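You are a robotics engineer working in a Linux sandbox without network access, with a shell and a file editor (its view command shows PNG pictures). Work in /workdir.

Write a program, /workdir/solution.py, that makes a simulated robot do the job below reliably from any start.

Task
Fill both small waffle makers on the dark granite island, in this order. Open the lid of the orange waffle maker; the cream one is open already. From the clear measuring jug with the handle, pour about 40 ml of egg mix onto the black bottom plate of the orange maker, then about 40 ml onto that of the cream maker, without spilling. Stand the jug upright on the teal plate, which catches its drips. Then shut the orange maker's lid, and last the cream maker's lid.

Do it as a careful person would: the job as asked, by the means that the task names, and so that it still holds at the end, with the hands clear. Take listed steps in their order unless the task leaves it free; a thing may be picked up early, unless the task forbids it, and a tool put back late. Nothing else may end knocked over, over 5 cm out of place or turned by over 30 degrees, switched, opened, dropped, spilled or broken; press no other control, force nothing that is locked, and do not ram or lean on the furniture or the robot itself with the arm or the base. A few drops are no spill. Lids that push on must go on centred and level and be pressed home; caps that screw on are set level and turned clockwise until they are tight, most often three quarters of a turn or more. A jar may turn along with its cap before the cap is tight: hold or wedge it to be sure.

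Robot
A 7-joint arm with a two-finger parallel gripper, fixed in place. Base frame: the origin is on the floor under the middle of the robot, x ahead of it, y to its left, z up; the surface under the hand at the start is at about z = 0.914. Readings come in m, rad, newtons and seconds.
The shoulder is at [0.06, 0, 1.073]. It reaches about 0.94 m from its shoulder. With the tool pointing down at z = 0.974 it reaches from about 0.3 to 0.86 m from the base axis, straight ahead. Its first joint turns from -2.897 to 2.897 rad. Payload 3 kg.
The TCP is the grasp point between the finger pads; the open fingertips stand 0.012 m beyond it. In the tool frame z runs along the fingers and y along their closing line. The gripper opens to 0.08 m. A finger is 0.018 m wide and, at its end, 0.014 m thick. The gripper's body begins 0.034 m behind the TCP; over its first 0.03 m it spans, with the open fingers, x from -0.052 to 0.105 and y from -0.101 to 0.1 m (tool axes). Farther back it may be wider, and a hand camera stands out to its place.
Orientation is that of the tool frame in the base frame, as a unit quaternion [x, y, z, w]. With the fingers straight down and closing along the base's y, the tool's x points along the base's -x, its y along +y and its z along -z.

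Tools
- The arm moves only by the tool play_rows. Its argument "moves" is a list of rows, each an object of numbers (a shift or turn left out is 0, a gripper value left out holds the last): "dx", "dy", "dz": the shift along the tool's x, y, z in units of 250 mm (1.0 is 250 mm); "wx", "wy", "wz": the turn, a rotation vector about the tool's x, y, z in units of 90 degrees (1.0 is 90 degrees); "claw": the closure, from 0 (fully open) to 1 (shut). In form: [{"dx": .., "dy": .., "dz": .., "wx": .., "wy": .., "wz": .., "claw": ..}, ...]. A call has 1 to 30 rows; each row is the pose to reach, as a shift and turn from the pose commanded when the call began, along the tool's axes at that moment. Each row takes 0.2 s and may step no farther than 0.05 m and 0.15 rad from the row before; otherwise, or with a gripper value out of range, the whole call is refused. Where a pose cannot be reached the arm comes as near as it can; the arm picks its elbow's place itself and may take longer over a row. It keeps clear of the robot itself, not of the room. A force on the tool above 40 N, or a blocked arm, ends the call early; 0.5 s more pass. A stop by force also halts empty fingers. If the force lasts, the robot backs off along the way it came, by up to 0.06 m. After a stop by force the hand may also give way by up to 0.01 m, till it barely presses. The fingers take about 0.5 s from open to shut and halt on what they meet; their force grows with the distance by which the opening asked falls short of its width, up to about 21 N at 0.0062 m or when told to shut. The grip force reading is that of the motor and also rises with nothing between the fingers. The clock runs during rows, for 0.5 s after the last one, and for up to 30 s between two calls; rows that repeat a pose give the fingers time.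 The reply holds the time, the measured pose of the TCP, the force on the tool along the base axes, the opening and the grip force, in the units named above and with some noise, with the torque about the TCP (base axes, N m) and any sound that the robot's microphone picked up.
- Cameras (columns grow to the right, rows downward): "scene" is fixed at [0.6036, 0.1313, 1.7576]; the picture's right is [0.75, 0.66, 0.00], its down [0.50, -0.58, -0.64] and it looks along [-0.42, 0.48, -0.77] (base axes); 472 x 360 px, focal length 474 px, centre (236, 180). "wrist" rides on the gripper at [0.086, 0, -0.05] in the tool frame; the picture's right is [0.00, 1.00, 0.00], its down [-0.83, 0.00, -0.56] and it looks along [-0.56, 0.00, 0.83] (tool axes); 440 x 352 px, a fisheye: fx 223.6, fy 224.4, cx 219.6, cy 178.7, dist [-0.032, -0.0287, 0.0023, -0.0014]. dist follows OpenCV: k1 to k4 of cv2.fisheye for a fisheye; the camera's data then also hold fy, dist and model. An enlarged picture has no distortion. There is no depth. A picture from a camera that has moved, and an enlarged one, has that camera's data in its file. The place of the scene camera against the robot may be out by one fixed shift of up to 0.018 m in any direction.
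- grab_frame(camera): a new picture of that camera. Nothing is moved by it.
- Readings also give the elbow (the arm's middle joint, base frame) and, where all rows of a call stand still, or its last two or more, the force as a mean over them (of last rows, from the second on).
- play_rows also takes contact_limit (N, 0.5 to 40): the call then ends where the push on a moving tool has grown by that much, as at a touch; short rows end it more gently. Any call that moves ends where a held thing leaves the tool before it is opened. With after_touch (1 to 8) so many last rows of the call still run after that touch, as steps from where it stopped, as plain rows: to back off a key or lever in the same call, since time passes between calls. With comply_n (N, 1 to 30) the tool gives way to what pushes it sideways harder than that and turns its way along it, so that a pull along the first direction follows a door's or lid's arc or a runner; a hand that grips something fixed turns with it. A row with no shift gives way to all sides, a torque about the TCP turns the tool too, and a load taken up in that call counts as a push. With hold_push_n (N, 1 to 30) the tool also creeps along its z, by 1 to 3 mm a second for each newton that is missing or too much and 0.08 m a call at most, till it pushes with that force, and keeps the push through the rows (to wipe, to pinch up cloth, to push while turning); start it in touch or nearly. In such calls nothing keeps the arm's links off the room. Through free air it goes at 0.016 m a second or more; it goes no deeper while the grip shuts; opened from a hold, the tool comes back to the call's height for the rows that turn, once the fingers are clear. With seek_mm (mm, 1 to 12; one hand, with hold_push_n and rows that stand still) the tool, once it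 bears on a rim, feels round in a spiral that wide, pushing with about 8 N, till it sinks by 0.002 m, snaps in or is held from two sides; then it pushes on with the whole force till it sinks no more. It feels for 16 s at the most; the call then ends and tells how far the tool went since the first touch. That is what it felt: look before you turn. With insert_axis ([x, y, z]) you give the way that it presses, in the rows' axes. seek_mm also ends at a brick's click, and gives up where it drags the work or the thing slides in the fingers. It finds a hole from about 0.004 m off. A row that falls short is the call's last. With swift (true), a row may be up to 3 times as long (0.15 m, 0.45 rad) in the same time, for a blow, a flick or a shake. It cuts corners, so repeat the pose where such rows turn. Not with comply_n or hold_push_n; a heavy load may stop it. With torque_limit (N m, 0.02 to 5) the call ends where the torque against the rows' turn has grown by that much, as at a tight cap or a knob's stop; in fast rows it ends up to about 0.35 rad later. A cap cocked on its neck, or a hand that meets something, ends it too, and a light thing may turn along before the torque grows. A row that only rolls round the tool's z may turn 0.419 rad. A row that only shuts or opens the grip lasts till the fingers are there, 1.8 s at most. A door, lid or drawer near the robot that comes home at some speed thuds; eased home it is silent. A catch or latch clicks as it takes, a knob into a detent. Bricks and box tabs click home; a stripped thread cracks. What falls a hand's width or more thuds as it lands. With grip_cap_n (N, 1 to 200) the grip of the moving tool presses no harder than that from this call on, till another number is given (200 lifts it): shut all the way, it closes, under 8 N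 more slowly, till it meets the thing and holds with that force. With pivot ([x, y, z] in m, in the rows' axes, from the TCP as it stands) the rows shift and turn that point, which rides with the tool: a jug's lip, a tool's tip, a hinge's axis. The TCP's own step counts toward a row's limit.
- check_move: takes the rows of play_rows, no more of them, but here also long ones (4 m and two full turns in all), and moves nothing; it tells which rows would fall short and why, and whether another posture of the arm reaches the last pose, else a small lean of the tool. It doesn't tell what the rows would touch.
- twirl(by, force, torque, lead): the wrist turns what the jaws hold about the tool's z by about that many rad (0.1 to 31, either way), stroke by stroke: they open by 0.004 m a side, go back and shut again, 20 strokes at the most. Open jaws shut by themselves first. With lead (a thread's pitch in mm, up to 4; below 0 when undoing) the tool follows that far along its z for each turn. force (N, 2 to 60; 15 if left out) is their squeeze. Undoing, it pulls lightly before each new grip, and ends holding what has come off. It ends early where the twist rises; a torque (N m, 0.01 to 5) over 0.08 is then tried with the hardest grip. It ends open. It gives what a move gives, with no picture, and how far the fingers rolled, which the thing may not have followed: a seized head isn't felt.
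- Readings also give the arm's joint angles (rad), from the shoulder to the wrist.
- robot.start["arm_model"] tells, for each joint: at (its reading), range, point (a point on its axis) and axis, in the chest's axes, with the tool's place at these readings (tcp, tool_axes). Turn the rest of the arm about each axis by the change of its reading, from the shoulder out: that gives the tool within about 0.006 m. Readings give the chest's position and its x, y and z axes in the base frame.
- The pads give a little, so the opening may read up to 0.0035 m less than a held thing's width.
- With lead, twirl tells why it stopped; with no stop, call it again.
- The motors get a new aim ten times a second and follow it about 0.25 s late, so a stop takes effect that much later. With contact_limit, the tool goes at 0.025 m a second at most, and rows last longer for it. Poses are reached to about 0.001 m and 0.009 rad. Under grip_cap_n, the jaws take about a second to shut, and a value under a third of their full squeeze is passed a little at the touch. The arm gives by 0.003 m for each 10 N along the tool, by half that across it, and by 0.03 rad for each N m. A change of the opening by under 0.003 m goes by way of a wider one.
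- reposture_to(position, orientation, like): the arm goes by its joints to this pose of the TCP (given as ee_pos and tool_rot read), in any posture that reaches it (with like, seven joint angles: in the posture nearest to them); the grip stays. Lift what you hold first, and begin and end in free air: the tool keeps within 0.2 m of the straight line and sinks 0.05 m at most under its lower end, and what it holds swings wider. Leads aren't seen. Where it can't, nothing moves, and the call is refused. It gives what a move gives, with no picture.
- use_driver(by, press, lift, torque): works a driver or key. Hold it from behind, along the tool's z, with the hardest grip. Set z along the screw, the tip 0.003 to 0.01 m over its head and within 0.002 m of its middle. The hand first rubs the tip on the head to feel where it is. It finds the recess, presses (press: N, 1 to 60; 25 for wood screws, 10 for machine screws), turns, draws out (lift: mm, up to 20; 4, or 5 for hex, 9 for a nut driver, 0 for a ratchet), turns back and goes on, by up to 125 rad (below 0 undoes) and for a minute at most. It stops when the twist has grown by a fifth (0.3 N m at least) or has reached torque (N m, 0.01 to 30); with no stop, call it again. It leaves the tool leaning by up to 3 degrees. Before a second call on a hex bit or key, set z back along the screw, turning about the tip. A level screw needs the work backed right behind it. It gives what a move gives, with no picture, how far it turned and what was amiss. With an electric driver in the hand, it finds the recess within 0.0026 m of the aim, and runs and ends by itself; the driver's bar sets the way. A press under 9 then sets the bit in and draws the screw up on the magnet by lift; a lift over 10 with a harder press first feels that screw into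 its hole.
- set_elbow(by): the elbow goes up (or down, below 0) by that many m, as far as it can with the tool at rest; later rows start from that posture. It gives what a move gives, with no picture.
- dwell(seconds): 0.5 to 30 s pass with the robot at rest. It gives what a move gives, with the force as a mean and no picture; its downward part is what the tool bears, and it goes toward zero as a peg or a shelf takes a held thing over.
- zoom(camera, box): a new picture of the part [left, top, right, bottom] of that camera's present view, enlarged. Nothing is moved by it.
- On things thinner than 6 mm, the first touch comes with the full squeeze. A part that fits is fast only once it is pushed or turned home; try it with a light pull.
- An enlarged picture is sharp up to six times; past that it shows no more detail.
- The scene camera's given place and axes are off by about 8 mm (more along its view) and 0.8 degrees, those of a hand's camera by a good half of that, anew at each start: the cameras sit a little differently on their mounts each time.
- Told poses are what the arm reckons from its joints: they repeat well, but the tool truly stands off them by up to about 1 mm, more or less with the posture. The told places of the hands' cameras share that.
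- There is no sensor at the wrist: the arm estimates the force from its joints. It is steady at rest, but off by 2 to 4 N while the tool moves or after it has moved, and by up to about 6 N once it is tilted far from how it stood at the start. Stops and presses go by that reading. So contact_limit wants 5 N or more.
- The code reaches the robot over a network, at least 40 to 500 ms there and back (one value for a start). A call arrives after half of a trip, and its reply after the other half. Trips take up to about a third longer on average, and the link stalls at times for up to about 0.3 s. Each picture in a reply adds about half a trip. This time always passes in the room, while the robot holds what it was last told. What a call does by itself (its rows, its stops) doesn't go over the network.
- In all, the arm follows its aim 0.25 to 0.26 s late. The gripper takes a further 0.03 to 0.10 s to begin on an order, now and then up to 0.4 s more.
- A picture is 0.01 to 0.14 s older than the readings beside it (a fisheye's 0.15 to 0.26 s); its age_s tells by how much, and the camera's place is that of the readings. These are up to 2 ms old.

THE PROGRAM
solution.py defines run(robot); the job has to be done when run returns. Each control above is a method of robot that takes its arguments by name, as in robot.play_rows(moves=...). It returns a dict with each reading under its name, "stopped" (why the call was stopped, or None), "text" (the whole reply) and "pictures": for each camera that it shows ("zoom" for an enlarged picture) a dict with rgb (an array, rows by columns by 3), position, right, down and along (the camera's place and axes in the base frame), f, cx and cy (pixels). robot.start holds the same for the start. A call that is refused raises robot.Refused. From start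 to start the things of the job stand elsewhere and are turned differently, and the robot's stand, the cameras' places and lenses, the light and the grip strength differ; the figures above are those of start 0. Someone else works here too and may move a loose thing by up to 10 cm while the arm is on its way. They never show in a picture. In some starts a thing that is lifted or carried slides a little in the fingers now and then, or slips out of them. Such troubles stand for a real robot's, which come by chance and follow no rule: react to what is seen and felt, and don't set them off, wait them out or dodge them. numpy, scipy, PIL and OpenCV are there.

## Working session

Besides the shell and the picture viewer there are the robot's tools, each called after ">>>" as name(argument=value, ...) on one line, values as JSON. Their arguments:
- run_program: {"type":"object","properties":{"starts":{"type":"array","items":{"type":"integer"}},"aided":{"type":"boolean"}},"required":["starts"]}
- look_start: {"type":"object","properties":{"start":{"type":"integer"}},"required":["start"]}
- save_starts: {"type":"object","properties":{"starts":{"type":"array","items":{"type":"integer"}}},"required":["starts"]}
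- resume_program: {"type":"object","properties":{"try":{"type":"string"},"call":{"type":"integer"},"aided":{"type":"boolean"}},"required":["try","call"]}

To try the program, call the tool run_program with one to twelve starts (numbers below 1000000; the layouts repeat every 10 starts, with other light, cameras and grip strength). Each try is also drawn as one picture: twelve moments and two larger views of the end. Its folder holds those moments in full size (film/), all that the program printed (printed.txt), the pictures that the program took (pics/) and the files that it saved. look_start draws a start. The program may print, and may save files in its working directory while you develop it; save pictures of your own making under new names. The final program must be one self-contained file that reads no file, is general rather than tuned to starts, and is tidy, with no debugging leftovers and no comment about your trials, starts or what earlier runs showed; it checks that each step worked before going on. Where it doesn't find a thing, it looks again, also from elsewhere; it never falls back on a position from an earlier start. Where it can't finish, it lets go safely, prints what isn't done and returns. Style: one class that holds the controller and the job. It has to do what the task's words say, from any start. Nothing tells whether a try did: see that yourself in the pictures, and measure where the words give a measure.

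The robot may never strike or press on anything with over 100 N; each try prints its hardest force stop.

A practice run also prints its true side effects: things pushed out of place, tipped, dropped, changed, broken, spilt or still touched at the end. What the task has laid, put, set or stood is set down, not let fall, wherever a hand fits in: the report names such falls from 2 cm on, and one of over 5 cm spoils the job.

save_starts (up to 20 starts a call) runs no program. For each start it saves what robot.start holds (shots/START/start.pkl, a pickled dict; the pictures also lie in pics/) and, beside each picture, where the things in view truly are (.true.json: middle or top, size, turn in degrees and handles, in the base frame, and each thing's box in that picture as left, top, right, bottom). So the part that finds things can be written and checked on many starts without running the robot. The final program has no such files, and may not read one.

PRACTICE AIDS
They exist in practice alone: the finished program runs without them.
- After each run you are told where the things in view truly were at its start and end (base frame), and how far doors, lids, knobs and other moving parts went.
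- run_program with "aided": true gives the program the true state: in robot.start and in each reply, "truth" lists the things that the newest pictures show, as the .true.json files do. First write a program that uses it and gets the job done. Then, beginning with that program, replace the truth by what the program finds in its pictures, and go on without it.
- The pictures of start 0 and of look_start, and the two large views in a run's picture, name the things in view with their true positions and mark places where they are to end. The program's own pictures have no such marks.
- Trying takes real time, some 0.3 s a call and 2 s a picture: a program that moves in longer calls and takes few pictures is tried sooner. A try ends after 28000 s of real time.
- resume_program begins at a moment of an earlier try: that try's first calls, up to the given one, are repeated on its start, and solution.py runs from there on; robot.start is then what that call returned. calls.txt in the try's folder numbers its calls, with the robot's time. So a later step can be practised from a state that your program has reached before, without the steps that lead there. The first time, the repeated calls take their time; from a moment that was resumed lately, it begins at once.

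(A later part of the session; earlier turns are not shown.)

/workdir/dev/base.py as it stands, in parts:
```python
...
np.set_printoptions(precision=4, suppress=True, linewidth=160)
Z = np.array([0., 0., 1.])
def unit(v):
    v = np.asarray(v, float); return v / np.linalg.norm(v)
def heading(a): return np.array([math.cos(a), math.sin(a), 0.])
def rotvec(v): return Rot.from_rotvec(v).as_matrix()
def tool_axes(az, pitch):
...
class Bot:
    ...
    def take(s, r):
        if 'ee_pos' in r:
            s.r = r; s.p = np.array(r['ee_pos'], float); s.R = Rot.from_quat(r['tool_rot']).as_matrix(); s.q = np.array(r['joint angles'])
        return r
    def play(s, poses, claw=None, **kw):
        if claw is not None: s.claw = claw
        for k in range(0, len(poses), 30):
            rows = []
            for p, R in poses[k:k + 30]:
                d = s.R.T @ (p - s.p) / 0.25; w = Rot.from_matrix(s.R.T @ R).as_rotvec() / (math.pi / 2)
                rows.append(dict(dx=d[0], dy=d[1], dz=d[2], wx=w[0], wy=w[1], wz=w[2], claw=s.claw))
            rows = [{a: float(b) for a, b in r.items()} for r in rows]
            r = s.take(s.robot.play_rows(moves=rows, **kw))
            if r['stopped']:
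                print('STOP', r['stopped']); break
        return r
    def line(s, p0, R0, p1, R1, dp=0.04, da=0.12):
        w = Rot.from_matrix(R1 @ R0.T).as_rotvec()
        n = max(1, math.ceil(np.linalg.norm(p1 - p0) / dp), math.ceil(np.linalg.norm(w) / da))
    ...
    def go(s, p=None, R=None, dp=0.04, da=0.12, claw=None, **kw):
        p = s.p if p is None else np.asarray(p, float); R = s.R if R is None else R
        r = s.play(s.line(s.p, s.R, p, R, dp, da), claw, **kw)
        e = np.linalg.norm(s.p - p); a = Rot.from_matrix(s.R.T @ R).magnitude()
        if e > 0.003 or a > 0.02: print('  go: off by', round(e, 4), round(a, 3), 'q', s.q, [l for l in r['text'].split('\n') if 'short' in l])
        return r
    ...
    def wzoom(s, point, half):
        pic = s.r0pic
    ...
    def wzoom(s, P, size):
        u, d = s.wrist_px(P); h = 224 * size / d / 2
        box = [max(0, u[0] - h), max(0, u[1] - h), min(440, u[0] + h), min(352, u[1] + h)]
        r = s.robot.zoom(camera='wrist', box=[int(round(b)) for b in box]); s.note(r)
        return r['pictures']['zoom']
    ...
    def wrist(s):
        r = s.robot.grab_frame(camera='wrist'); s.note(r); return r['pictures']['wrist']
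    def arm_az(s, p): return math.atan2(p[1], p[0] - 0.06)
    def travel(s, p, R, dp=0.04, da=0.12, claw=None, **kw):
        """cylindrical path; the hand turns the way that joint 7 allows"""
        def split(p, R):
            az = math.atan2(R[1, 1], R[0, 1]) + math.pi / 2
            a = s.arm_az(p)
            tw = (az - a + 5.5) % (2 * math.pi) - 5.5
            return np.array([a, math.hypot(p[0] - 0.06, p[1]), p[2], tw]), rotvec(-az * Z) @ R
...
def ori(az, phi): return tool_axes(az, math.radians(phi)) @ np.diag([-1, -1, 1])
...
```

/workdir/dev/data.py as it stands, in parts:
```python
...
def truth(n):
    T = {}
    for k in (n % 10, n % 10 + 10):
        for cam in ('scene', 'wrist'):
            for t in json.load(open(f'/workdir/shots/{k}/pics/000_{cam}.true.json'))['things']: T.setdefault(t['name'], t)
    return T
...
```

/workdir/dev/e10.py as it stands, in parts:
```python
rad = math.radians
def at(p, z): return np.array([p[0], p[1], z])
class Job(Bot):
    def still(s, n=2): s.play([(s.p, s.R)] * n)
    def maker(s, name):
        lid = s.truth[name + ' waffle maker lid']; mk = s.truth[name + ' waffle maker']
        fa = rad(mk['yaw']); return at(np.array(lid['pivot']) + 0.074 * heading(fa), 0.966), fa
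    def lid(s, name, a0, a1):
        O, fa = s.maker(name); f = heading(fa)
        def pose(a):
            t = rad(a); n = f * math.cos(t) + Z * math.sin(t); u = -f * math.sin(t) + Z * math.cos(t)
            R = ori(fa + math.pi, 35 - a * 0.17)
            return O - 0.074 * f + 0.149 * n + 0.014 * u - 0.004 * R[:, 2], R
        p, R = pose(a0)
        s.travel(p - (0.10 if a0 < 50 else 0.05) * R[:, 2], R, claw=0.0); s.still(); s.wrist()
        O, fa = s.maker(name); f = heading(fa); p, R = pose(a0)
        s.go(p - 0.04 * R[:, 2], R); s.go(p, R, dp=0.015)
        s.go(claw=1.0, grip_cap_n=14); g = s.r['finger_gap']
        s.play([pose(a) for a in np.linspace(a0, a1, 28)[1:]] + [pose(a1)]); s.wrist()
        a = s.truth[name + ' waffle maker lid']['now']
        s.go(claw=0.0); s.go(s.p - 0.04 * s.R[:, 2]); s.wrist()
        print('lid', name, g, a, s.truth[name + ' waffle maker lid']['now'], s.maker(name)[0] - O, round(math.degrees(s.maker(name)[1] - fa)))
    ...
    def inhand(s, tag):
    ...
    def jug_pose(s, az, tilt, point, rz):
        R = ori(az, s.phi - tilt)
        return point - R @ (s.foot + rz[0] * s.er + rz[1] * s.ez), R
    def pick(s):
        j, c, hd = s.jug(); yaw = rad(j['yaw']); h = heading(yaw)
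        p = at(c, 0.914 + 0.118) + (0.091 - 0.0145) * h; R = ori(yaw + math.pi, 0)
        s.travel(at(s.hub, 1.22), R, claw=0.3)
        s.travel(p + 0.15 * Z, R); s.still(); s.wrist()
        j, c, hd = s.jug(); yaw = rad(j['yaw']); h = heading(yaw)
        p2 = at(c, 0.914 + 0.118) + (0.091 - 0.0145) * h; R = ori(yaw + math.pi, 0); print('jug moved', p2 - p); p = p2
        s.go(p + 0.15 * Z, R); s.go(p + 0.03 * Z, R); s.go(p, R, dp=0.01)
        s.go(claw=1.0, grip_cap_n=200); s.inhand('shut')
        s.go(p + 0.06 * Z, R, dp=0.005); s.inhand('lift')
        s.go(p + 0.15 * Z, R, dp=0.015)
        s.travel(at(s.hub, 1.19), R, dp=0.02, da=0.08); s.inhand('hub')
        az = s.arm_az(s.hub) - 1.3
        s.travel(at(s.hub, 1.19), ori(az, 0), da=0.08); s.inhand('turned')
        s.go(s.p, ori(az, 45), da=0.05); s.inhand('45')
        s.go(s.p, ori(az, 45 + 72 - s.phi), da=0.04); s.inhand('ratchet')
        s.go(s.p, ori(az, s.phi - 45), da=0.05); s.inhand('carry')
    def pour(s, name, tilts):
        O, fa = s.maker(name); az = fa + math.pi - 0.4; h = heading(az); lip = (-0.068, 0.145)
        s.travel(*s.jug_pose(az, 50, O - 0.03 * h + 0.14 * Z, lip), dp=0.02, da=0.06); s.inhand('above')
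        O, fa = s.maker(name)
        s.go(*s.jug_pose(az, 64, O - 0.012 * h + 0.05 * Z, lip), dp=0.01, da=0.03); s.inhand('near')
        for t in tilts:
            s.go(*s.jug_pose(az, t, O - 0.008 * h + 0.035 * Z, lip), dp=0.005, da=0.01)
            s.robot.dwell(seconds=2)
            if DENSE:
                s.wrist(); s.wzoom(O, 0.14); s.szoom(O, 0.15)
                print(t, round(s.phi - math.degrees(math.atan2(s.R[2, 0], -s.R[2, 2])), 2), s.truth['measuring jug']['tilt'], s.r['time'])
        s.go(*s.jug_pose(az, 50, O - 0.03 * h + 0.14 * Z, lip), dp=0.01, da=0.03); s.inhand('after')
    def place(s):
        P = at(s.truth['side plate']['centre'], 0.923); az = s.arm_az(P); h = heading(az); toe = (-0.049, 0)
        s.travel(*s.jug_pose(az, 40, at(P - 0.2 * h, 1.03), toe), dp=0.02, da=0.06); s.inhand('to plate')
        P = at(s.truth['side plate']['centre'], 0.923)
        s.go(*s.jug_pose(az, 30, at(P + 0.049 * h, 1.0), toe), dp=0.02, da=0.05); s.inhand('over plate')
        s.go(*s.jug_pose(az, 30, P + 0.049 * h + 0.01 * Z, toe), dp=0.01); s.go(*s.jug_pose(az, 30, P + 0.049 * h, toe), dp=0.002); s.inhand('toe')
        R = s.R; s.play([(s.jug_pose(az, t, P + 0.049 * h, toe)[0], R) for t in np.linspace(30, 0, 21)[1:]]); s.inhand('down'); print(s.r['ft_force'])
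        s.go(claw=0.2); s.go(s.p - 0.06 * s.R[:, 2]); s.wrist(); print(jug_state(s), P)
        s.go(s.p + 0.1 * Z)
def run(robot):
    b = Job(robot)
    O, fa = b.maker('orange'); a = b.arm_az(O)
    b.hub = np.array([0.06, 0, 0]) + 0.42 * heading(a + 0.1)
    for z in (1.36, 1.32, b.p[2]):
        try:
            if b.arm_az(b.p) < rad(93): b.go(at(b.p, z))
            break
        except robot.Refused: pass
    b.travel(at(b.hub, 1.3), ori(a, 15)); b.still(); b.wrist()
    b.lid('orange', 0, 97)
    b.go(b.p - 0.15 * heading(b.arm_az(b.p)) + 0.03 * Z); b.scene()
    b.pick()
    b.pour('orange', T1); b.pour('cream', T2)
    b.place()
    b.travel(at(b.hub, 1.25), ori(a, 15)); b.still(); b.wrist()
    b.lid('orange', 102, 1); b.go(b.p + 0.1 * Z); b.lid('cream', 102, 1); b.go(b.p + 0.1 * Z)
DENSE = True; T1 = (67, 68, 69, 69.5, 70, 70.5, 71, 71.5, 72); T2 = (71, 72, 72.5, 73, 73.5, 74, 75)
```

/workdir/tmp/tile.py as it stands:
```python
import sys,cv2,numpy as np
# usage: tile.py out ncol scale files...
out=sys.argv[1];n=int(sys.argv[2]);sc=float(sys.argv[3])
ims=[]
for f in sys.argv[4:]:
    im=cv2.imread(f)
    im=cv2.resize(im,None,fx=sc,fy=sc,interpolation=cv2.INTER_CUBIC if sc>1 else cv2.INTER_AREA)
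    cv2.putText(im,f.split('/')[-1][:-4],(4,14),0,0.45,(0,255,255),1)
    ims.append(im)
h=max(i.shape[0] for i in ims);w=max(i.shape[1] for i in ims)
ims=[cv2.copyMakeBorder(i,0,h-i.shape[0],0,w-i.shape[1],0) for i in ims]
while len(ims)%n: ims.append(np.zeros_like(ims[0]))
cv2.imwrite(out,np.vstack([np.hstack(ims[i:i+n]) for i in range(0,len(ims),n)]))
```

>>> resume_program(try="014_start0", call=11, aided=true)

```text
start 0: the program ran to its end; ended at 24 s after 3 calls; force stops 0; side effects: orange maker lid is still touched; picture: runs/015_start0/film.png
truly, at the start (base frame, m): orange waffle maker lid middle [0.475, 0.513, 0.981], turned to -0.0 degrees (shut 0.0, open 102.0); measuring jug middle [0.09, 0.441, 0.986], turned 162.0 degrees; orange waffle maker middle [0.481, 0.522, 0.942], turned -126.0 degrees; cream waffle maker middle [0.371, 0.595, 0.943], turned -120.0 degrees; side plate middle [0.22, 0.795, 0.924], turned 180.0 degrees; cream waffle maker lid middle [0.417, 0.676, 1.035], turned to 102.0 degrees (shut 0.0, open 102.0); blender cup middle [-0.122, 0.542, 1.195], turned -176.0 degrees; blender lid middle [-0.122, 0.542, 1.107], turned -176.0 degrees; pulse key middle [-0.079, 0.432, 1.016], slid to -0.0 (shut 0.0, open 0.002); blend key middle [-0.114, 0.43, 1.016], slid to -0.0 (shut 0.0, open 0.002); power key middle [-0.15, 0.427, 1.016], slid to -0.0 (shut 0.0, open 0.002)
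truly, at the end (base frame, m): orange waffle maker lid middle [0.511, 0.562, 1.043], turned to 70.8 degrees (shut 0.0, open 102.0); measuring jug middle [0.09, 0.441, 0.986], turned 162.0 degrees; orange waffle maker middle [0.48, 0.521, 0.943], turned -127.0 degrees; cream waffle maker middle [0.371, 0.595, 0.943], turned -120.0 degrees; side plate middle [0.22, 0.795, 0.924], turned 180.0 degrees; cream waffle maker lid middle [0.417, 0.676, 1.035], turned to 102.0 degrees (shut 0.0, open 102.0); orange waffle maker cord middle [0.534, 0.726, 0.92]; green pinch bowl middle [0.25, 0.525, 0.935], turned -180.0 degrees; white pinch bowl middle [0.247, 0.628, 0.935], turned 180.0 degrees; orange waffle maker plug middle [0.63, 0.748, 0.924], turned -160.0 degrees; cream waffle maker cord middle [0.442, 0.81, 0.919]; cream waffle maker plug middle [0.616, 0.875, 0.924], turned -90.0 degrees
truly, parts that move: orange waffle maker lid turns from 0 (shut) to 102 (open) degrees: -0 at the start, -0 to 71 on the way, 70.8 at the end; cream waffle maker lid turns from 0 (shut) to 102 (open) degrees: 102 at the start, 102 to 102 on the way, 102 at the end; pulse key slides from 0 (shut) to 2 (open) mm: -0 at the start, -0 to -0 on the way, -0 at the end; blend key slides from 0 (shut) to 2 (open) mm: -0 at the start, -0 to -0 on the way, -0 at the end; power key slides from 0 (shut) to 2 (open) mm: -0 at the start, -0 to -0 on the way, -0 at the end
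[ 2.841 -0.272 -2.084  2.361 -1.052  0.091 -2.398]
time: 23.1
ee_pos: [0.4902, 0.5345, 1.113]
tool_rot: [0.872, 0.444, 0.182, -0.092]
ft_force: [-0.7, -2.1, -2.3]
ft_torque: [-0.01, -0.48, -0.18]
finger_gap: 0.0496
grip_force: 12.3
joint angles: [2.861, -0.808, -1.637, 1.768, -1.03, 1.023, -2.62]
elbow: [0.306, 0.015, 1.2872]
out of reach, approached as far as the arm can: row 19 (row 19: joint 1 at its end (1 is at the shoulder); short by 0.004 m and 0.0 rad)
joints allow a turn about the tool's z of: [4.712, -1.047]
chest position: [0.0, 0.0001, 1.073]
chest axes: [[1.0, 0.0, 0.0], [0.0, 1.0, -0.0001], [0.0, 0.0001, 1.0]]
time: 24.1
ee_pos: [0.4901, 0.5344, 1.1128]
tool_rot: [0.872, 0.444, 0.183, -0.092]
ft_force: [-0.5, -2.8, -3.0]
mean force: [-0.61, -2.58, -3.0]
ft_torque: [0.22, -0.43, -0.16]
finger_gap: 0.0496
grip_force: 12.3
joint angles: [2.861, -0.806, -1.639, 1.77, -1.03, 1.018, -2.62]
elbow: [0.3061, 0.015, 1.2879]
joints allow a turn about the tool's z of: [4.712, -1.047]
chest position: [0.0001, 0.0, 1.073]
chest axes: [[1.0, 0.0, -0.0001], [0.0, 1.0, 0.0], [0.0001, 0.0, 1.0]]
```

```bash
cd /workdir
python3 - <<'EOF'
import re
s=open('dev/base.py').read()
s=s.replace("""                print('STOP', r['stopped']); break
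""","""                print('STOP', r['stopped']); break
            if 'short by' in r['text']: print('SHORT', [l for l in r['text'].split('\\n') if 'short by' in l], s.q)
""")
s=s.replace("Z = np.array([0., 0., 1.])","""Z = np.array([0., 0., 1.])
_log = open('log.txt', 'w')
def print(*a, **k):
    _log.write(' '.join(str(x) for x in a) + k.get('end', '\\n')); _log.flush()""")
open('dev/base.py','w').write(s)
s=open('dev/e10.py').read()
s=s.replace("R = ori(fa + math.pi, 35 - a * 0.17)","R = ori(fa, -20 + a * 0.05)")
s=s.replace("return O - 0.074 * f + 0.149 * n + 0.014 * u - 0.004 * R[:, 2], R","return O - 0.074 * f + 0.149 * n + 0.014 * u - 0.002 * R[:, 2], R")
s=s.replace("R, claw=0.0); s.still(); s.wrist()","R, claw=0.0); s.elbow(); s.wrist()")
s=s.replace("    def maker(s, name):","""    def elbow(s):
        q, p, t = s.q, s.p, s.r['time']; r = s.take(s.robot.set_elbow(by=0.2)); print('  elbow', q[:3], s.q[:3], np.round(np.linalg.norm(s.p - p), 4), round(r['time'] - t, 1))
    def maker(s, name):""")
s=s.replace("s.travel(p + 0.15 * Z, R); s.still(); s.wrist()","s.elbow(); s.travel(p + 0.15 * Z, R); s.still(); s.wrist()")
s=s.replace("s.inhand('carry')","s.elbow(); s.inhand('carry')")
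s=s.replace("s.inhand('above')","s.elbow(); s.inhand('above')")
s=s.replace("s.go(s.p, ori(az, 45), da=0.05); s.inhand('45')\n        s.go(s.p, ori(az, 45 + 72 - s.phi), da=0.04); s.inhand('ratchet')","s.go(s.p, ori(az, 45), da=0.05); s.inhand('45')\n        s.go(s.p, ori(az, 45 + 0.75 * (76 - s.phi)), da=0.04); s.inhand('ratchet')")
s=s.replace("s.inhand('turned')","s.elbow(); s.inhand('turned')")
s=s.replace("""R = s.R; s.play([(s.jug_pose(az, t, P + 0.049 * h, toe)[0], R) for t in np.linspace(30, 0, 21)[1:]])""","""s.play([(s.jug_pose(az, t, P + 0.049 * h, toe)[0], ori(az, s.phi - 35 - (35 - t) * 0.3)) for t in np.linspace(35, 0, 21)[1:]])""")
s=s.replace("s.jug_pose(az, 30,","s.jug_pose(az, 35,").replace("0.923","0.921")
s=s.replace("b.travel(at(b.hub, 1.3), ori(a, 15)); b.still(); b.wrist()","b.travel(at(b.hub, 1.3), ori(a + math.pi, 0)); b.elbow(); b.wrist()")
s=s.replace("b.travel(at(b.hub, 1.25), ori(a, 15)); b.still(); b.wrist()","b.travel(at(b.hub, 1.25), ori(a + math.pi, 0)); b.elbow(); b.wrist()")
s=s.replace("b.lid('orange', 0, 97)","b.lid('orange', 0, 95)")
s=s.replace("DENSE = True; T1 = (67, 68, 69, 69.5, 70, 70.5, 71, 71.5, 72); T2 = (71, 72, 72.5, 73, 73.5, 74, 75)","DENSE = False; T1 = (68, 70, 71.5); T2 = (72, 74, 75)")
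open('dev/e10.py','w').write(s)
EOF
cat dev/base.py dev/e10.py > solution.py
```

```text
(no output)
```

>>> run_program(starts=[0,7,8], aided=true)

```text
start 0: the program ran to its end; ended at 195 s after 126 calls; force stops 1, the hardest at 40 N; side effects: spilled 11 ml or g; something was spilt; picture: runs/016_start0/film.png
truly, at the start (base frame, m): orange waffle maker lid middle [0.475, 0.513, 0.981], turned to -0.0 degrees (shut 0.0, open 102.0); measuring jug middle [0.09, 0.441, 0.986], turned 162.0 degrees; orange waffle maker middle [0.481, 0.522, 0.942], turned -126.0 degrees; cream waffle maker middle [0.371, 0.595, 0.943], turned -120.0 degrees; side plate middle [0.22, 0.795, 0.924], turned 180.0 degrees; cream waffle maker lid middle [0.417, 0.676, 1.035], turned to 102.0 degrees (shut 0.0, open 102.0); blender cup middle [-0.122, 0.542, 1.195], turned -176.0 degrees; blender lid middle [-0.122, 0.542, 1.107], turned -176.0 degrees; pulse key middle [-0.079, 0.432, 1.016], slid to -0.0 (shut 0.0, open 0.002); blend key middle [-0.114, 0.43, 1.016], slid to -0.0 (shut 0.0, open 0.002); power key middle [-0.15, 0.427, 1.016], slid to -0.0 (shut 0.0, open 0.002)
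truly, at the end (base frame, m): orange waffle maker lid middle [0.453, 0.501, 0.981], turned to -0.0 degrees (shut 0.0, open 102.0); measuring jug middle [0.217, 0.779, 0.993], turned -102.0 degrees; orange waffle maker middle [0.46, 0.511, 0.942], turned -122.0 degrees; cream waffle maker middle [0.367, 0.591, 0.942], turned -121.0 degrees; side plate middle [0.22, 0.795, 0.924], turned 180.0 degrees; cream waffle maker lid middle [0.361, 0.58, 0.981], turned to -0.0 degrees (shut 0.0, open 102.0); green pinch bowl middle [0.25, 0.525, 0.935], turned -180.0 degrees; white pinch bowl middle [0.247, 0.628, 0.935], turned 180.0 degrees; square white bowl middle [0.08, 0.635, 0.945], turned -172.0 degrees; orange waffle maker cord middle [0.513, 0.719, 0.919]; cream waffle maker cord middle [0.442, 0.807, 0.919]; fork middle [0.09, 0.808, 0.925], turned -92.0 degrees; pulse key middle [-0.079, 0.432, 1.016], slid to -0.0 (shut 0.0, open 0.002); orange waffle maker plug middle [0.628, 0.745, 0.924], turned -149.0 degrees; blender lid middle [-0.122, 0.542, 1.107], turned -176.0 degrees; blender cup middle [-0.122, 0.542, 1.195], turned -176.0 degrees
truly, parts that move: orange waffle maker lid turns from 0 (shut) to 102 (open) degrees: -0 at the start, -0 to 78.9 on the way, -0 at the end; cream waffle maker lid turns from 0 (shut) to 102 (open) degrees: 102 at the start, -0 to 102 on the way, -0 at the end; pulse key slides from 0 (shut) to 2 (open) mm: -0 at the start, -0 to -0 on the way, -0 at the end; blend key slides from 0 (shut) to 2 (open) mm: -0 at the start, -0 to -0 on the way, -0 at the end; power key slides from 0 (shut) to 2 (open) mm: -0 at the start, -0 to -0 on the way, -0 at the end

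start 7: the program crashed; ended at 143 s after 91 calls; force stops 0; side effects: jug tipped; jug is still touched; picture: runs/016_start7/film.png
truly, at the start (base frame, m): orange waffle maker lid middle [0.627, 0.027, 0.981], turned to -0.0 degrees (shut 0.0, open 102.0); measuring jug middle [0.322, 0.244, 0.986], turned 135.0 degrees; orange waffle maker middle [0.639, 0.029, 0.942], turned -171.0 degrees; cream waffle maker middle [0.612, 0.159, 0.943], turned -165.0 degrees; side plate middle [0.724, 0.46, 0.924], turned 132.0 degrees; cream waffle maker lid middle [0.702, 0.183, 1.035], turned to 102.0 degrees (shut 0.0, open 102.0)
truly, at the end (base frame, m): orange waffle maker lid middle [0.741, 0.044, 1.035], turned to 102.0 degrees (shut 0.0, open 102.0); measuring jug middle [0.569, 0.353, 1.121], turned -145.0 degrees; orange waffle maker middle [0.649, 0.033, 0.943], turned -173.0 degrees; cream waffle maker middle [0.612, 0.159, 0.943], turned -165.0 degrees; side plate middle [0.724, 0.46, 0.924], turned 132.0 degrees; cream waffle maker lid middle [0.702, 0.183, 1.035], turned to 102.0 degrees (shut 0.0, open 102.0); white pinch bowl middle [0.548, 0.269, 0.935], turned 135.0 degrees; square white bowl middle [0.435, 0.392, 0.945], turned 143.0 degrees; green pinch bowl middle [0.477, 0.195, 0.935], turned 135.0 degrees; fork middle [0.564, 0.508, 0.925], turned -137.0 degrees; blender cup middle [0.226, 0.47, 1.195], turned 139.0 degrees; blender base middle [0.209, 0.456, 1.02], turned 139.0 degrees
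truly, parts that move: orange waffle maker lid turns from 0 (shut) to 102 (open) degrees: -0 at the start, -0 to 102 on the way, 102 at the end; cream waffle maker lid turns from 0 (shut) to 102 (open) degrees: 102 at the start, 102 to 102 on the way, 102 at the end; pulse key slides from 0 (shut) to 2 (open) mm: -0 at the start, -0 to -0 on the way, -0 at the end; blend key slides from 0 (shut) to 2 (open) mm: -0 at the start, -0 to -0 on the way, -0 at the end; power key slides from 0 (shut) to 2 (open) mm: -0 at the start, -0 to -0 on the way, -0 at the end
Traceback (most recent call last):
  File "solution.py", line 213, in run
    b.place()
    ~~~~~~~^^
  File "solution.py", line 195, in place
    s.go(*s.jug_pose(az, 35, P + 0.049 * h + 0.01 * Z, toe), dp=0.01); s.go(*s.jug_pose(az, 35, P + 0.049 * h, toe), dp=0.002); s.inhand('toe')
                                                                       ~~~~^^^^^^^^^^^^^^^^^^^^^^^^^^^^^^^^^^^^^^^^^^^^^^^^^^^
  File "solution.py", line 62, in go
    r = s.play(s.line(s.p, s.R, p, R, dp, da), claw, **kw)
  File "solution.py", line 51, in play
    r = s.take(s.robot.play_rows(moves=rows, **kw))
               ~~~~~~~~~~~~~~~~~^^^^^^^^^^^^^^^^^^
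Refused: row 1 steps farther than a row can; nothing moved

start 8: the program crashed; ended at 130 s after 92 calls; force stops 0; side effects: jug tipped; jug is still touched; picture: runs/016_start8/film.png
truly, at the start (base frame, m): orange waffle maker lid middle [0.425, 0.463, 0.981], turned to -0.0 degrees (shut 0.0, open 102.0); measuring jug middle [0.055, 0.38, 0.986], turned -5.0 degrees; orange waffle maker middle [0.431, 0.472, 0.942], turned -126.0 degrees; cream waffle maker middle [0.321, 0.545, 0.943], turned -120.0 degrees; side plate middle [0.17, 0.745, 0.924], turned 180.0 degrees; cream waffle maker lid middle [0.367, 0.626, 1.035], turned to 102.0 degrees (shut 0.0, open 102.0); blender cup middle [-0.172, 0.492, 1.195], turned -176.0 degrees; blender lid middle [-0.172, 0.492, 1.107], turned -176.0 degrees; pulse key middle [-0.129, 0.382, 1.016], slid to -0.0 (shut 0.0, open 0.002); blend key middle [-0.164, 0.38, 1.016], slid to -0.0 (shut 0.0, open 0.002); power key middle [-0.2, 0.377, 1.016], slid to -0.0 (shut 0.0, open 0.002); blender base middle [-0.175, 0.471, 1.02], turned -176.0 degrees; green pinch bowl middle [0.2, 0.475, 0.935], turned -180.0 degrees; square white bowl middle [0.03, 0.585, 0.945], turned -172.0 degrees
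truly, at the end (base frame, m): orange waffle maker lid middle [0.494, 0.557, 1.035], turned to 102.0 degrees (shut 0.0, open 102.0); measuring jug middle [0.152, 0.619, 1.111], turned -99.0 degrees; orange waffle maker middle [0.437, 0.484, 0.943], turned -128.0 degrees; cream waffle maker middle [0.32, 0.545, 0.943], turned -120.0 degrees; side plate middle [0.17, 0.745, 0.924], turned 180.0 degrees; cream waffle maker lid middle [0.367, 0.625, 1.035], turned to 102.0 degrees (shut 0.0, open 102.0); white pinch bowl middle [0.197, 0.578, 0.935], turned 180.0 degrees; square white bowl middle [0.03, 0.585, 0.945], turned -172.0 degrees; green pinch bowl middle [0.2, 0.475, 0.935], turned -180.0 degrees; blender cup middle [-0.172, 0.492, 1.195], turned -176.0 degrees; blender lid middle [-0.172, 0.492, 1.107], turned -176.0 degrees; blender base middle [-0.175, 0.471, 1.02], turned -176.0 degrees; cream waffle maker cord middle [0.392, 0.76, 0.919]; power key middle [-0.2, 0.377, 1.016], slid to -0.0 (shut 0.0, open 0.002); orange waffle maker cord middle [0.486, 0.684, 0.919]
truly, parts that move: orange waffle maker lid turns from 0 (shut) to 102 (open) degrees: -0 at the start, -0 to 102 on the way, 102 at the end; cream waffle maker lid turns from 0 (shut) to 102 (open) degrees: 102 at the start, 102 to 102 on the way, 102 at the end; pulse key slides from 0 (shut) to 2 (open) mm: -0 at the start, -0 to -0 on the way, -0 at the end; blend key slides from 0 (shut) to 2 (open) mm: -0 at the start, -0 to -0 on the way, -0 at the end; power key slides from 0 (shut) to 2 (open) mm: -0 at the start, -0 to -0 on the way, -0 at the end
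Traceback (most recent call last):
  File "solution.py", line 213, in run
    b.place()
    ~~~~~~~^^
  File "solution.py", line 195, in place
    s.go(*s.jug_pose(az, 35, P + 0.049 * h + 0.01 * Z, toe), dp=0.01); s.go(*s.jug_pose(az, 35, P + 0.049 * h, toe), dp=0.002); s.inhand('toe')
                                                                       ~~~~^^^^^^^^^^^^^^^^^^^^^^^^^^^^^^^^^^^^^^^^^^^^^^^^^^^
  File "solution.py", line 62, in go
    r = s.play(s.line(s.p, s.R, p, R, dp, da), claw, **kw)
  File "solution.py", line 51, in play
    r = s.take(s.robot.play_rows(moves=rows, **kw))
               ~~~~~~~~~~~~~~~~~^^^^^^^^^^^^^^^^^^
Refused: row 1 steps farther than a row can; nothing moved
```

```bash
cd /workdir && for s in 0 7; do cut -c1-230 runs/016_start$s/log.txt; echo; done; grep -E "SHORT|STOP|lid|off by" runs/016_start8/log.txt | cut -c1-250
```

```text
  elbow [ 1.316 -0.405 -0.244] [ 1.314 -0.405 -0.243] 0.0001 1.0
  elbow [ 1.286 -0.154 -0.403] [ 1.285 -0.154 -0.403] 0.0003 1.0
STOP stopped in row 21: the held thing left the tool; the commanded pose is now the measured one
lid orange 0.0496 78.9 78.9 [ 0.0009 -0.0026  0.    ] -3
  elbow [ 1.644 -0.513 -0.506] [ 1.478 -0.476 -0.384] 0.0004 1.1
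jug moved [0. 0. 0.]
shut t 36.9 tilt 0 phi -0.2 pinch 0.0904 0.1182 -0.0003 gap 0.022 20.9 [ 1.655 -0.194  0.007  2.396  0.007  0.937 -1.171]
lift t 41.4 tilt 22 phi 21.9 pinch 0.0913 0.1189 0.0003 gap 0.022 20.6 [ 1.642 -0.258  0.019  2.3    0.009  1.103 -1.169]
hub t 48.6 tilt 26 phi 25.9 pinch 0.0918 0.1188 -0.0002 gap 0.022 20.8 [ 1.428 -0.478 -0.356  2.215 -0.162  1.381 -1.688]
  elbow [ 1.428 -0.478 -0.356] [ 1.077 -0.443 -0.072] 0.0003 1.4
turned t 52.1 tilt 26 phi 25.9 pinch 0.091 0.1192 0.0002 gap 0.022 21.2 [ 1.077 -0.443 -0.072  2.218 -0.03   1.367 -1.808]
45 t 57.2 tilt 16 phi 61.1 pinch 0.092 0.1231 0.0003 gap 0.022 21.4 [ 0.967 -0.503  0.286  2.375 -0.682  1.286 -1.403]
ratchet t 60.1 tilt 21 phi 77.1 pinch 0.0924 0.1238 0.0006 gap 0.0217 21.3 [ 0.934 -0.494  0.374  2.409 -0.84   1.316 -1.293]
  elbow [ 0.991 -0.497  0.194] [ 0.991 -0.499  0.194] 0.0004 1.0
carry t 64.8 tilt 50 phi 82.5 pinch 0.0928 0.1235 0.0001 gap 0.022 21.0 [ 0.991 -0.497  0.194  2.33  -0.492  1.281 -1.524]
  elbow [ 1.131 -0.377 -0.056] [ 1.131 -0.379 -0.056] 0.0006 1.0
above t 70.5 tilt 49 phi 81.4 pinch 0.092 0.1242 0.0003 gap 0.022 21.4 [ 1.131 -0.379 -0.056  2.262 -0.443  0.819 -2.327]
near t 74.3 tilt 65 phi 82.3 pinch 0.093 0.1232 0.0004 gap 0.022 20.8 [ 1.152 -0.129 -0.15   2.089 -0.208  0.927 -2.532]
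after t 91.3 tilt 50 phi 82.2 pinch 0.0924 0.1234 0.0002 gap 0.022 21.1 [ 1.15  -0.375 -0.068  2.253 -0.449  0.834 -2.32 ]
  elbow [ 1.237 -0.353  0.042] [ 1.237 -0.354  0.042] 0.0002 0.9
above t 95.4 tilt 50 phi 82.0 pinch 0.0923 0.1233 0.0006 gap 0.022 21.1 [ 1.237 -0.354  0.042  2.234 -0.41   0.834 -2.297]
near t 99.1 tilt 63 phi 81.3 pinch 0.0925 0.1246 -0.0001 gap 0.022 20.8 [ 1.239 -0.12  -0.028  2.084 -0.223  0.92  -2.463]
after t 118.5 tilt 51 phi 81.9 pinch 0.0925 0.1233 0.0001 gap 0.022 21.4 [ 1.216 -0.344  0.063  2.215 -0.382  0.857 -2.318]
to plate t 123.0 tilt 39 phi 81.4 pinch 0.0924 0.1242 0.0005 gap 0.022 20.5 [ 1.503 -0.271 -0.129  2.283 -0.101  0.391 -3.065]
over plate t 127.4 tilt 35 phi 81.1 pinch 0.092 0.1248 0.0003 gap 0.022 20.7 [ 1.478  0.469 -0.126  1.459  0.12   0.414 -3.217]
toe t 132.5 tilt 36 phi 81.9 pinch 0.0926 0.1239 0.0004 gap 0.022 21.0 [ 1.484  0.538 -0.124  1.55   0.152  0.258 -3.236]
down t 138.5 tilt 0 phi 36.7 pinch 0.0919 0.1241 0.0004 gap 0.022 21.1 [ 1.517  0.33  -0.143  1.953  0.143  0.223 -3.246]
[-0.1, -0.2, -0.7]
([0.217, 0.779, 0.993], -102.0, 0, [[0.201, 0.701, 1.0]], [0.92, 1.065]) [0.22  0.795 0.921]
  elbow [ 1.349 -0.445 -0.274] [ 1.349 -0.445 -0.274] 0.0003 1.0
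  elbow [ 1.141  0.574 -0.384] [ 1.143  0.572 -0.384] 0.0005 1.0
STOP stopped in row 28: the force on the tool passed its limit at 40 N (the readings are from after the stop); the commanded pose is now the measured one
lid orange 0.0 -0.0 15.6 [-0.012 -0.016  0.   ] 0
  elbow [ 1.25   0.555 -0.243] [ 1.25   0.552 -0.243] 0.0005 0.9
  go: off by 0.0142 0.009 q [ 1.304 -0.005 -0.201  2.332 -0.061  0.466  0.126] []
lid cream 0.0496 -0.0 -0.0 [-0.002 -0.005  0.   ] 0

  elbow [-0.038 -0.394  0.141] [-0.037 -0.396  0.14 ] 0.0005 1.0
  elbow [-0.014 -0.421  0.028] [-0.014 -0.421  0.028] 0.0001 1.0
lid orange 0.0496 102.0 102.0 [0.0096 0.0036 0.    ] -2
  elbow [ 0.351 -0.438 -0.161] [ 0.351 -0.438 -0.161] 0.0002 1.1
jug moved [0. 0. 0.]
shut t 40.6 tilt 0 phi -0.2 pinch 0.0913 0.1183 -0.0004 gap 0.022 42.9 [ 0.586 -0.569  0.372  2.698  0.241  0.988 -1.585]
lift t 45.4 tilt 1 phi 0.8 pinch 0.0917 0.1179 0.0002 gap 0.022 42.4 [ 0.586 -0.627  0.333  2.58   0.213  1.173 -1.58 ]
hub t 53.4 tilt 1 phi 1.0 pinch 0.0914 0.1174 0.0002 gap 0.022 42.8 [ 0.337 -0.445 -0.154  2.217 -0.068  1.368 -2.149]
  elbow [ 0.274 -0.445 -0.106] [ 0.274 -0.442 -0.105] 0.0007 1.1
turned t 57.8 tilt 1 phi 0.8 pinch 0.0911 0.1185 -0.0002 gap 0.022 43.1 [ 0.274 -0.442 -0.105  2.213 -0.044  1.374 -1.806]
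45 t 63.2 tilt 38 phi 83.2 pinch 0.0769 0.0086 0.0005 gap 0.022 43.4 [ 0.178 -0.49   0.243  2.368 -0.703  1.307 -1.382]
ratchet t 66.0 tilt 32 phi 71.4 pinch 0.0896 0.023 0.0002 gap 0.022 43.3 [ 0.192 -0.494  0.199  2.353 -0.621  1.295 -1.436]
  elbow [ 0.225 -0.492  0.096] [ 0.225 -0.492  0.096] 0.0002 1.1
carry t 70.3 tilt 19 phi 45.6 pinch 0.1029 0.0615 0.0003 gap 0.022 42.5 [ 0.225 -0.492  0.096  2.311 -0.433  1.292 -1.564]
  elbow [ 0.492 -0.501 -0.23 ] [ 0.492 -0.503 -0.23 ] 0.0004 1.1
above t 77.2 tilt 12 phi 7.3 pinch 0.0917 0.1184 -0.0001 gap 0.022 43.3 [ 0.492 -0.503 -0.23   2.257 -0.065  1.442 -2.559]
near t 86.4 tilt 65 phi 8.1 pinch 0.0921 0.1182 -0.0001 gap 0.022 43.3 [ 0.319  0.429 -0.421  1.379  0.382  2.346 -2.902]
after t 104.1 tilt 49 phi 7.4 pinch 0.0913 0.1195 0.0003 gap 0.022 42.8 [ 0.408  0.075 -0.382  1.614  0.264  2.15  -2.786]
  elbow [ 0.515  0.03  -0.257] [ 0.515  0.03  -0.257] 0.0003 1.0
above t 108.6 tilt 51 phi 8.2 pinch 0.0916 0.118 0.0008 gap 0.022 42.9 [ 0.515  0.03  -0.257  1.676  0.321  2.121 -2.674]
near t 112.4 tilt 63 phi 7.5 pinch 0.0912 0.1191 0.0005 gap 0.022 41.9 [ 0.501  0.328 -0.349  1.511  0.412  2.251 -2.787]
after t 132.6 tilt 50 phi 7.5 pinch 0.0916 0.1188 0.0003 gap 0.022 43.2 [ 0.55   0.031 -0.288  1.674  0.311  2.121 -2.679]
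to plate t 137.4 tilt 40 phi 7.4 pinch 0.0913 0.1189 0.0006 gap 0.022 43.0 [ 0.649  0.627 -0.086  0.757  0.04   2.327 -3.164]
SHORT ['out of reach, approached as far as the arm can: row 1 (row 1: the arm is stretched; short by 0.009 m and 0.0 rad)'] [ 0.635  0.827 -0.101  0.405  0.07   2.473 -3.163]
  go: off by 0.2254 0.079 q [ 0.635  0.827 -0.101  0.405  0.07   2.473 -3.163] ['out of reach, approached as far as the arm can: row 1 (row 1: the arm is stretched; short by 0.009 m and 0.0 rad)']
over plate t 139.9 tilt 40 phi 7.8 pinch 0.0918 0.1177 0.0003 gap 0.022 42.6 [ 0.635  0.826 -0.103  0.407  0.07   2.471 -3.163]
SHORT ['out of reach, approached as far as the arm can: row 1 (row 1: the arm is stretched; short by 0.008 m and 0.0 rad)'] [ 0.635  0.817 -0.101  0.431  0.068  2.459 -3.166]
  go: off by 0.2428 0.087 q [ 0.635  0.817 -0.101  0.431  0.068  2.459 -3.166] ['out of reach, approached as far as the arm can: row 1 (row 1: the arm is stretched; short by 0.008 m and 0.0 rad)']
SHORT ['out of reach, approached as far as the arm can: row 3 (row 3: the arm is stretched; short by 0.004 m and 0.0 rad)'] [ 0.623  0.764 -0.049  0.531  0.03   2.407 -3.156]

lid orange 0.05 101.8 102.0 [0.0049 0.0126 0.    ] -2
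SHORT ['out of reach, approached as far as the arm can: row 4 (row 4: the arm is stretched; short by 0.009 m and 0.0 rad)'] [ 1.492  0.831 -0.227  0.436  0.143  2.447 -3.196]
  go: off by 0.1657 0.061 q [ 1.492  0.831 -0.227  0.436  0.143  2.447 -3.196] ['out of reach, approached as far as the arm can: row 4 (row 4: the arm is stretched; short by 0.009 m and 0.0 rad)']
SHORT ['out of reach, approached as far as the arm can: row 1 (row 1: the arm is stretched; short by 0.008 m and 0.0 rad)'] [ 1.489  0.845 -0.222  0.417  0.141  2.452 -3.194]
  go: off by 0.1862 0.052 q [ 1.489  0.845 -0.222  0.417  0.141  2.452 -3.194] ['out of reach, approached as far as the arm can: row 1 (row 1: the arm is stretched; short by 0.008 m and 0.0 rad)']
SHORT ['out of reach, approached as far as the arm can: row 4 (row 4: the arm is stretched; short by 0.004 m and 0.0 rad)'] [ 1.48   0.836 -0.182  0.443  0.113  2.433 -3.185]
```

```bash
cd /workdir
cat > dev/e11.py <<'EOF'
def run(robot):
    b = Job(robot)
    O, fa = b.maker('orange'); a = b.arm_az(O)
    b.go(at(b.p, 1.34)); b.travel(np.array([0.06, 0, 1.3]) + 0.42 * heading(a), ori(a + math.pi, 0)); b.wrist()
    def arc(name, stages, r0, grip):
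        for a0, a1 in stages:
            b.wrist(); O, fa = b.maker(name); f = heading(fa); a0 = b.truth[name + ' waffle maker lid']['now']
            def pose(a):
                t = rad(a); n = f * math.cos(t) + Z * math.sin(t); u = -f * math.sin(t) + Z * math.cos(t)
                R = ori(fa, -22 + a * 0.12)
                return O - 0.074 * f + r0 * n + 0.014 * u, R
            p, R = pose(a0)
            if np.linalg.norm(b.p - p) > 0.03: b.travel(p - 0.05 * R[:, 2], R, claw=0.0)
            b.go(p, R, dp=0.015); b.go(claw=1.0, grip_cap_n=grip)
            steps = np.linspace(a0, a1, 1 + round(abs(a1 - a0) / 17))
            for s0, s1 in zip(steps, steps[1:]):
                b.play([pose(a) for a in np.linspace(s0, s1, 6)[1:]] + [pose(s1)]); b.wrist(); b.wzoom(b.p, 0.1)
                L = b.truth[name + ' waffle maker lid']; t = rad(L['now']); n = f * math.cos(t) + Z * math.sin(t); u = -f * math.sin(t) + Z * math.cos(t)
                d = b.p - L['pivot']; m = b.truth[name + ' waffle maker']
                print(name, round(s1), L['now'], 'tcp in lid', round(d @ n, 4), round(d @ u, 4), 'maker', (np.array(L['pivot']) - (O - 0.074 * f)).round(4), m['tilt'], b.r['finger_gap'], b.r['grip_force'])
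            b.go(claw=0.1); b.wrist(); print('released', b.truth[name + ' waffle maker lid']['now'])
            robot.dwell(seconds=3); b.wrist(); print('later', b.truth[name + ' waffle maker lid']['now'])
        b.go(b.p - 0.05 * b.R[:, 2])
    arc('orange', [(0, 55), (55, 97)], 0.151, 14)
    arc('cream', [(102, 55), (55, 2)], 0.151, 14)
    b.go(b.p + 0.12 * Z)
    arc('orange', [(102, 2)], 0.151, 7)
    arc('orange', [(0, 95)], 0.156, 7)
EOF
cat dev/base.py dev/e10.py dev/e11.py > solution.py
```

```text
(no output)
```

>>> run_program(starts=[7], aided=true)

```text
start 7: the program ran to its end; ended at 146 s after 128 calls; force stops 0; side effects: none; picture: runs/017_start7/film.png
truly, at the start (base frame, m): orange waffle maker lid middle [0.627, 0.027, 0.981], turned to -0.0 degrees (shut 0.0, open 102.0); measuring jug middle [0.322, 0.244, 0.986], turned 135.0 degrees; orange waffle maker middle [0.639, 0.029, 0.942], turned -171.0 degrees; cream waffle maker middle [0.612, 0.159, 0.943], turned -165.0 degrees; side plate middle [0.724, 0.46, 0.924], turned 132.0 degrees; cream waffle maker lid middle [0.702, 0.183, 1.035], turned to 102.0 degrees (shut 0.0, open 102.0)
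truly, at the end (base frame, m): orange waffle maker lid middle [0.728, 0.028, 1.035], turned to 102.0 degrees (shut 0.0, open 102.0); measuring jug middle [0.322, 0.244, 0.986], turned 135.0 degrees; orange waffle maker middle [0.634, 0.023, 0.943], turned -177.0 degrees; cream waffle maker middle [0.612, 0.16, 0.942], turned -163.0 degrees; side plate middle [0.724, 0.46, 0.924], turned 132.0 degrees; cream waffle maker lid middle [0.601, 0.157, 0.981], turned to -0.0 degrees (shut 0.0, open 102.0); orange waffle maker cord middle [0.818, 0.127, 0.919]; orange waffle maker plug middle [0.904, 0.084, 0.924], turned 155.0 degrees; cream waffle maker cord middle [0.815, 0.264, 0.919]; green pinch bowl middle [0.477, 0.195, 0.935], turned 135.0 degrees; white pinch bowl middle [0.548, 0.269, 0.935], turned 135.0 degrees; cream waffle maker plug middle [0.983, 0.183, 0.924], turned -135.0 degrees
truly, parts that move: orange waffle maker lid turns from 0 (shut) to 102 (open) degrees: -0 at the start, -0 to 102 on the way, 102 at the end; cream waffle maker lid turns from 0 (shut) to 102 (open) degrees: 102 at the start, -0 to 102 on the way, -0 at the end
```

```bash
cd /workdir && cat runs/017_start7/log.txt | cut -c1-200; python3 tmp/tile.py tmp/a.png 6 0.55 $(ls runs/017_start7/pics/*zoom.png | head -24)
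```

```text
orange 18 19.5 tcp in lid 0.1501 0.0113 maker [-0.001 -0.001  0.   ] 0 0.0496 12.9
orange 37 39.8 tcp in lid 0.1498 0.0068 maker [-0.002 -0.001  0.001] 1 0.0496 13.3
orange 55 59.5 tcp in lid 0.1488 0.0032 maker [-0.002 -0.002  0.002] 1 0.0496 12.9
released -0.0
later -0.0
orange 16 17.5 tcp in lid 0.1509 0.0112 maker [0. 0. 0.] 0 0.0496 11.5
orange 32 34.0 tcp in lid 0.1504 0.0088 maker [ 0.    -0.001  0.   ] 0 0.0496 12.5
orange 48 52.9 tcp in lid 0.1496 0.0033 maker [-0.001 -0.001  0.002] 1 0.0496 11.7
orange 65 70.2 tcp in lid 0.1484 -0.0003 maker [-0.002 -0.002  0.003] 2 0.0492 12.3
STOP stopped in row 3: the held thing left the tool; the commanded pose is now the measured one
orange 81 78.6 tcp in lid 0.1524 -0.0095 maker [ 0.    -0.004  0.   ] 0 0.0376 0.0
orange 97 102.0 tcp in lid 0.1528 0.0004 maker [ 0.001 -0.003 -0.001] 1 0.0 12.3
released 102.0
later 102.0
cream 86 85.1 tcp in lid 0.1505 0.016 maker [0.001 0.001 0.   ] 0 0.0496 13.5
cream 71 69.0 tcp in lid 0.1503 0.0181 maker [0.    0.003 0.   ] 0 0.0496 13.0
cream 55 53.2 tcp in lid 0.1494 0.0168 maker [-0.001  0.004  0.002] 1 0.0496 13.3
released -0.0
later -0.0
released -0.0
later -0.0
orange 85 85.0 tcp in lid 0.1509 0.0162 maker [-0.001  0.001  0.   ] 0 0.0496 8.5
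orange 69 67.0 tcp in lid 0.1497 0.0171 maker [0.    0.001 0.   ] 0 0.0496 8.9
orange 52 50.5 tcp in lid 0.1491 0.0186 maker [-0.001  0.004  0.001] 1 0.0496 9.3
orange 35 33.2 tcp in lid 0.1479 0.0183 maker [-0.002  0.004  0.003] 2 0.05 9.7
orange 19 15.2 tcp in lid 0.1476 0.0233 maker [-0.002 -0.001  0.001] 1 0.0496 8.0
orange 2 -0.0 tcp in lid 0.1463 0.0243 maker [-0.004 -0.004  0.002] 1 0.0492 7.0
released -0.0
later -0.0
  go: off by 0.0087 0.009 q [ 0.045 -0.312 -0.007  2.656  0.042  0.414 -0.086] []
orange 16 16.9 tcp in lid 0.1559 0.0116 maker [-0.001  0.001  0.   ] 0 0.0492 9.9
orange 32 33.9 tcp in lid 0.1555 0.0089 maker [-0.001  0.     0.   ] 0 0.0492 9.4
orange 48 50.7 tcp in lid 0.1544 0.0051 maker [-0.001  0.     0.001] 0 0.0492 10.1
orange 63 68.8 tcp in lid 0.1528 0.0011 maker [-0.003 -0.002  0.003] 1 0.0492 8.8
STOP stopped in row 4: the held thing left the tool; the commanded pose is now the measured one
orange 79 77.1 tcp in lid 0.1571 -0.0073 maker [-0.001 -0.002  0.   ] 0 0.0384 0.1
orange 95 102.0 tcp in lid 0.1572 -0.0044 maker [-0.001 -0.002  0.   ] 1 0.0 4.6
released 102.0
later 102.0
```

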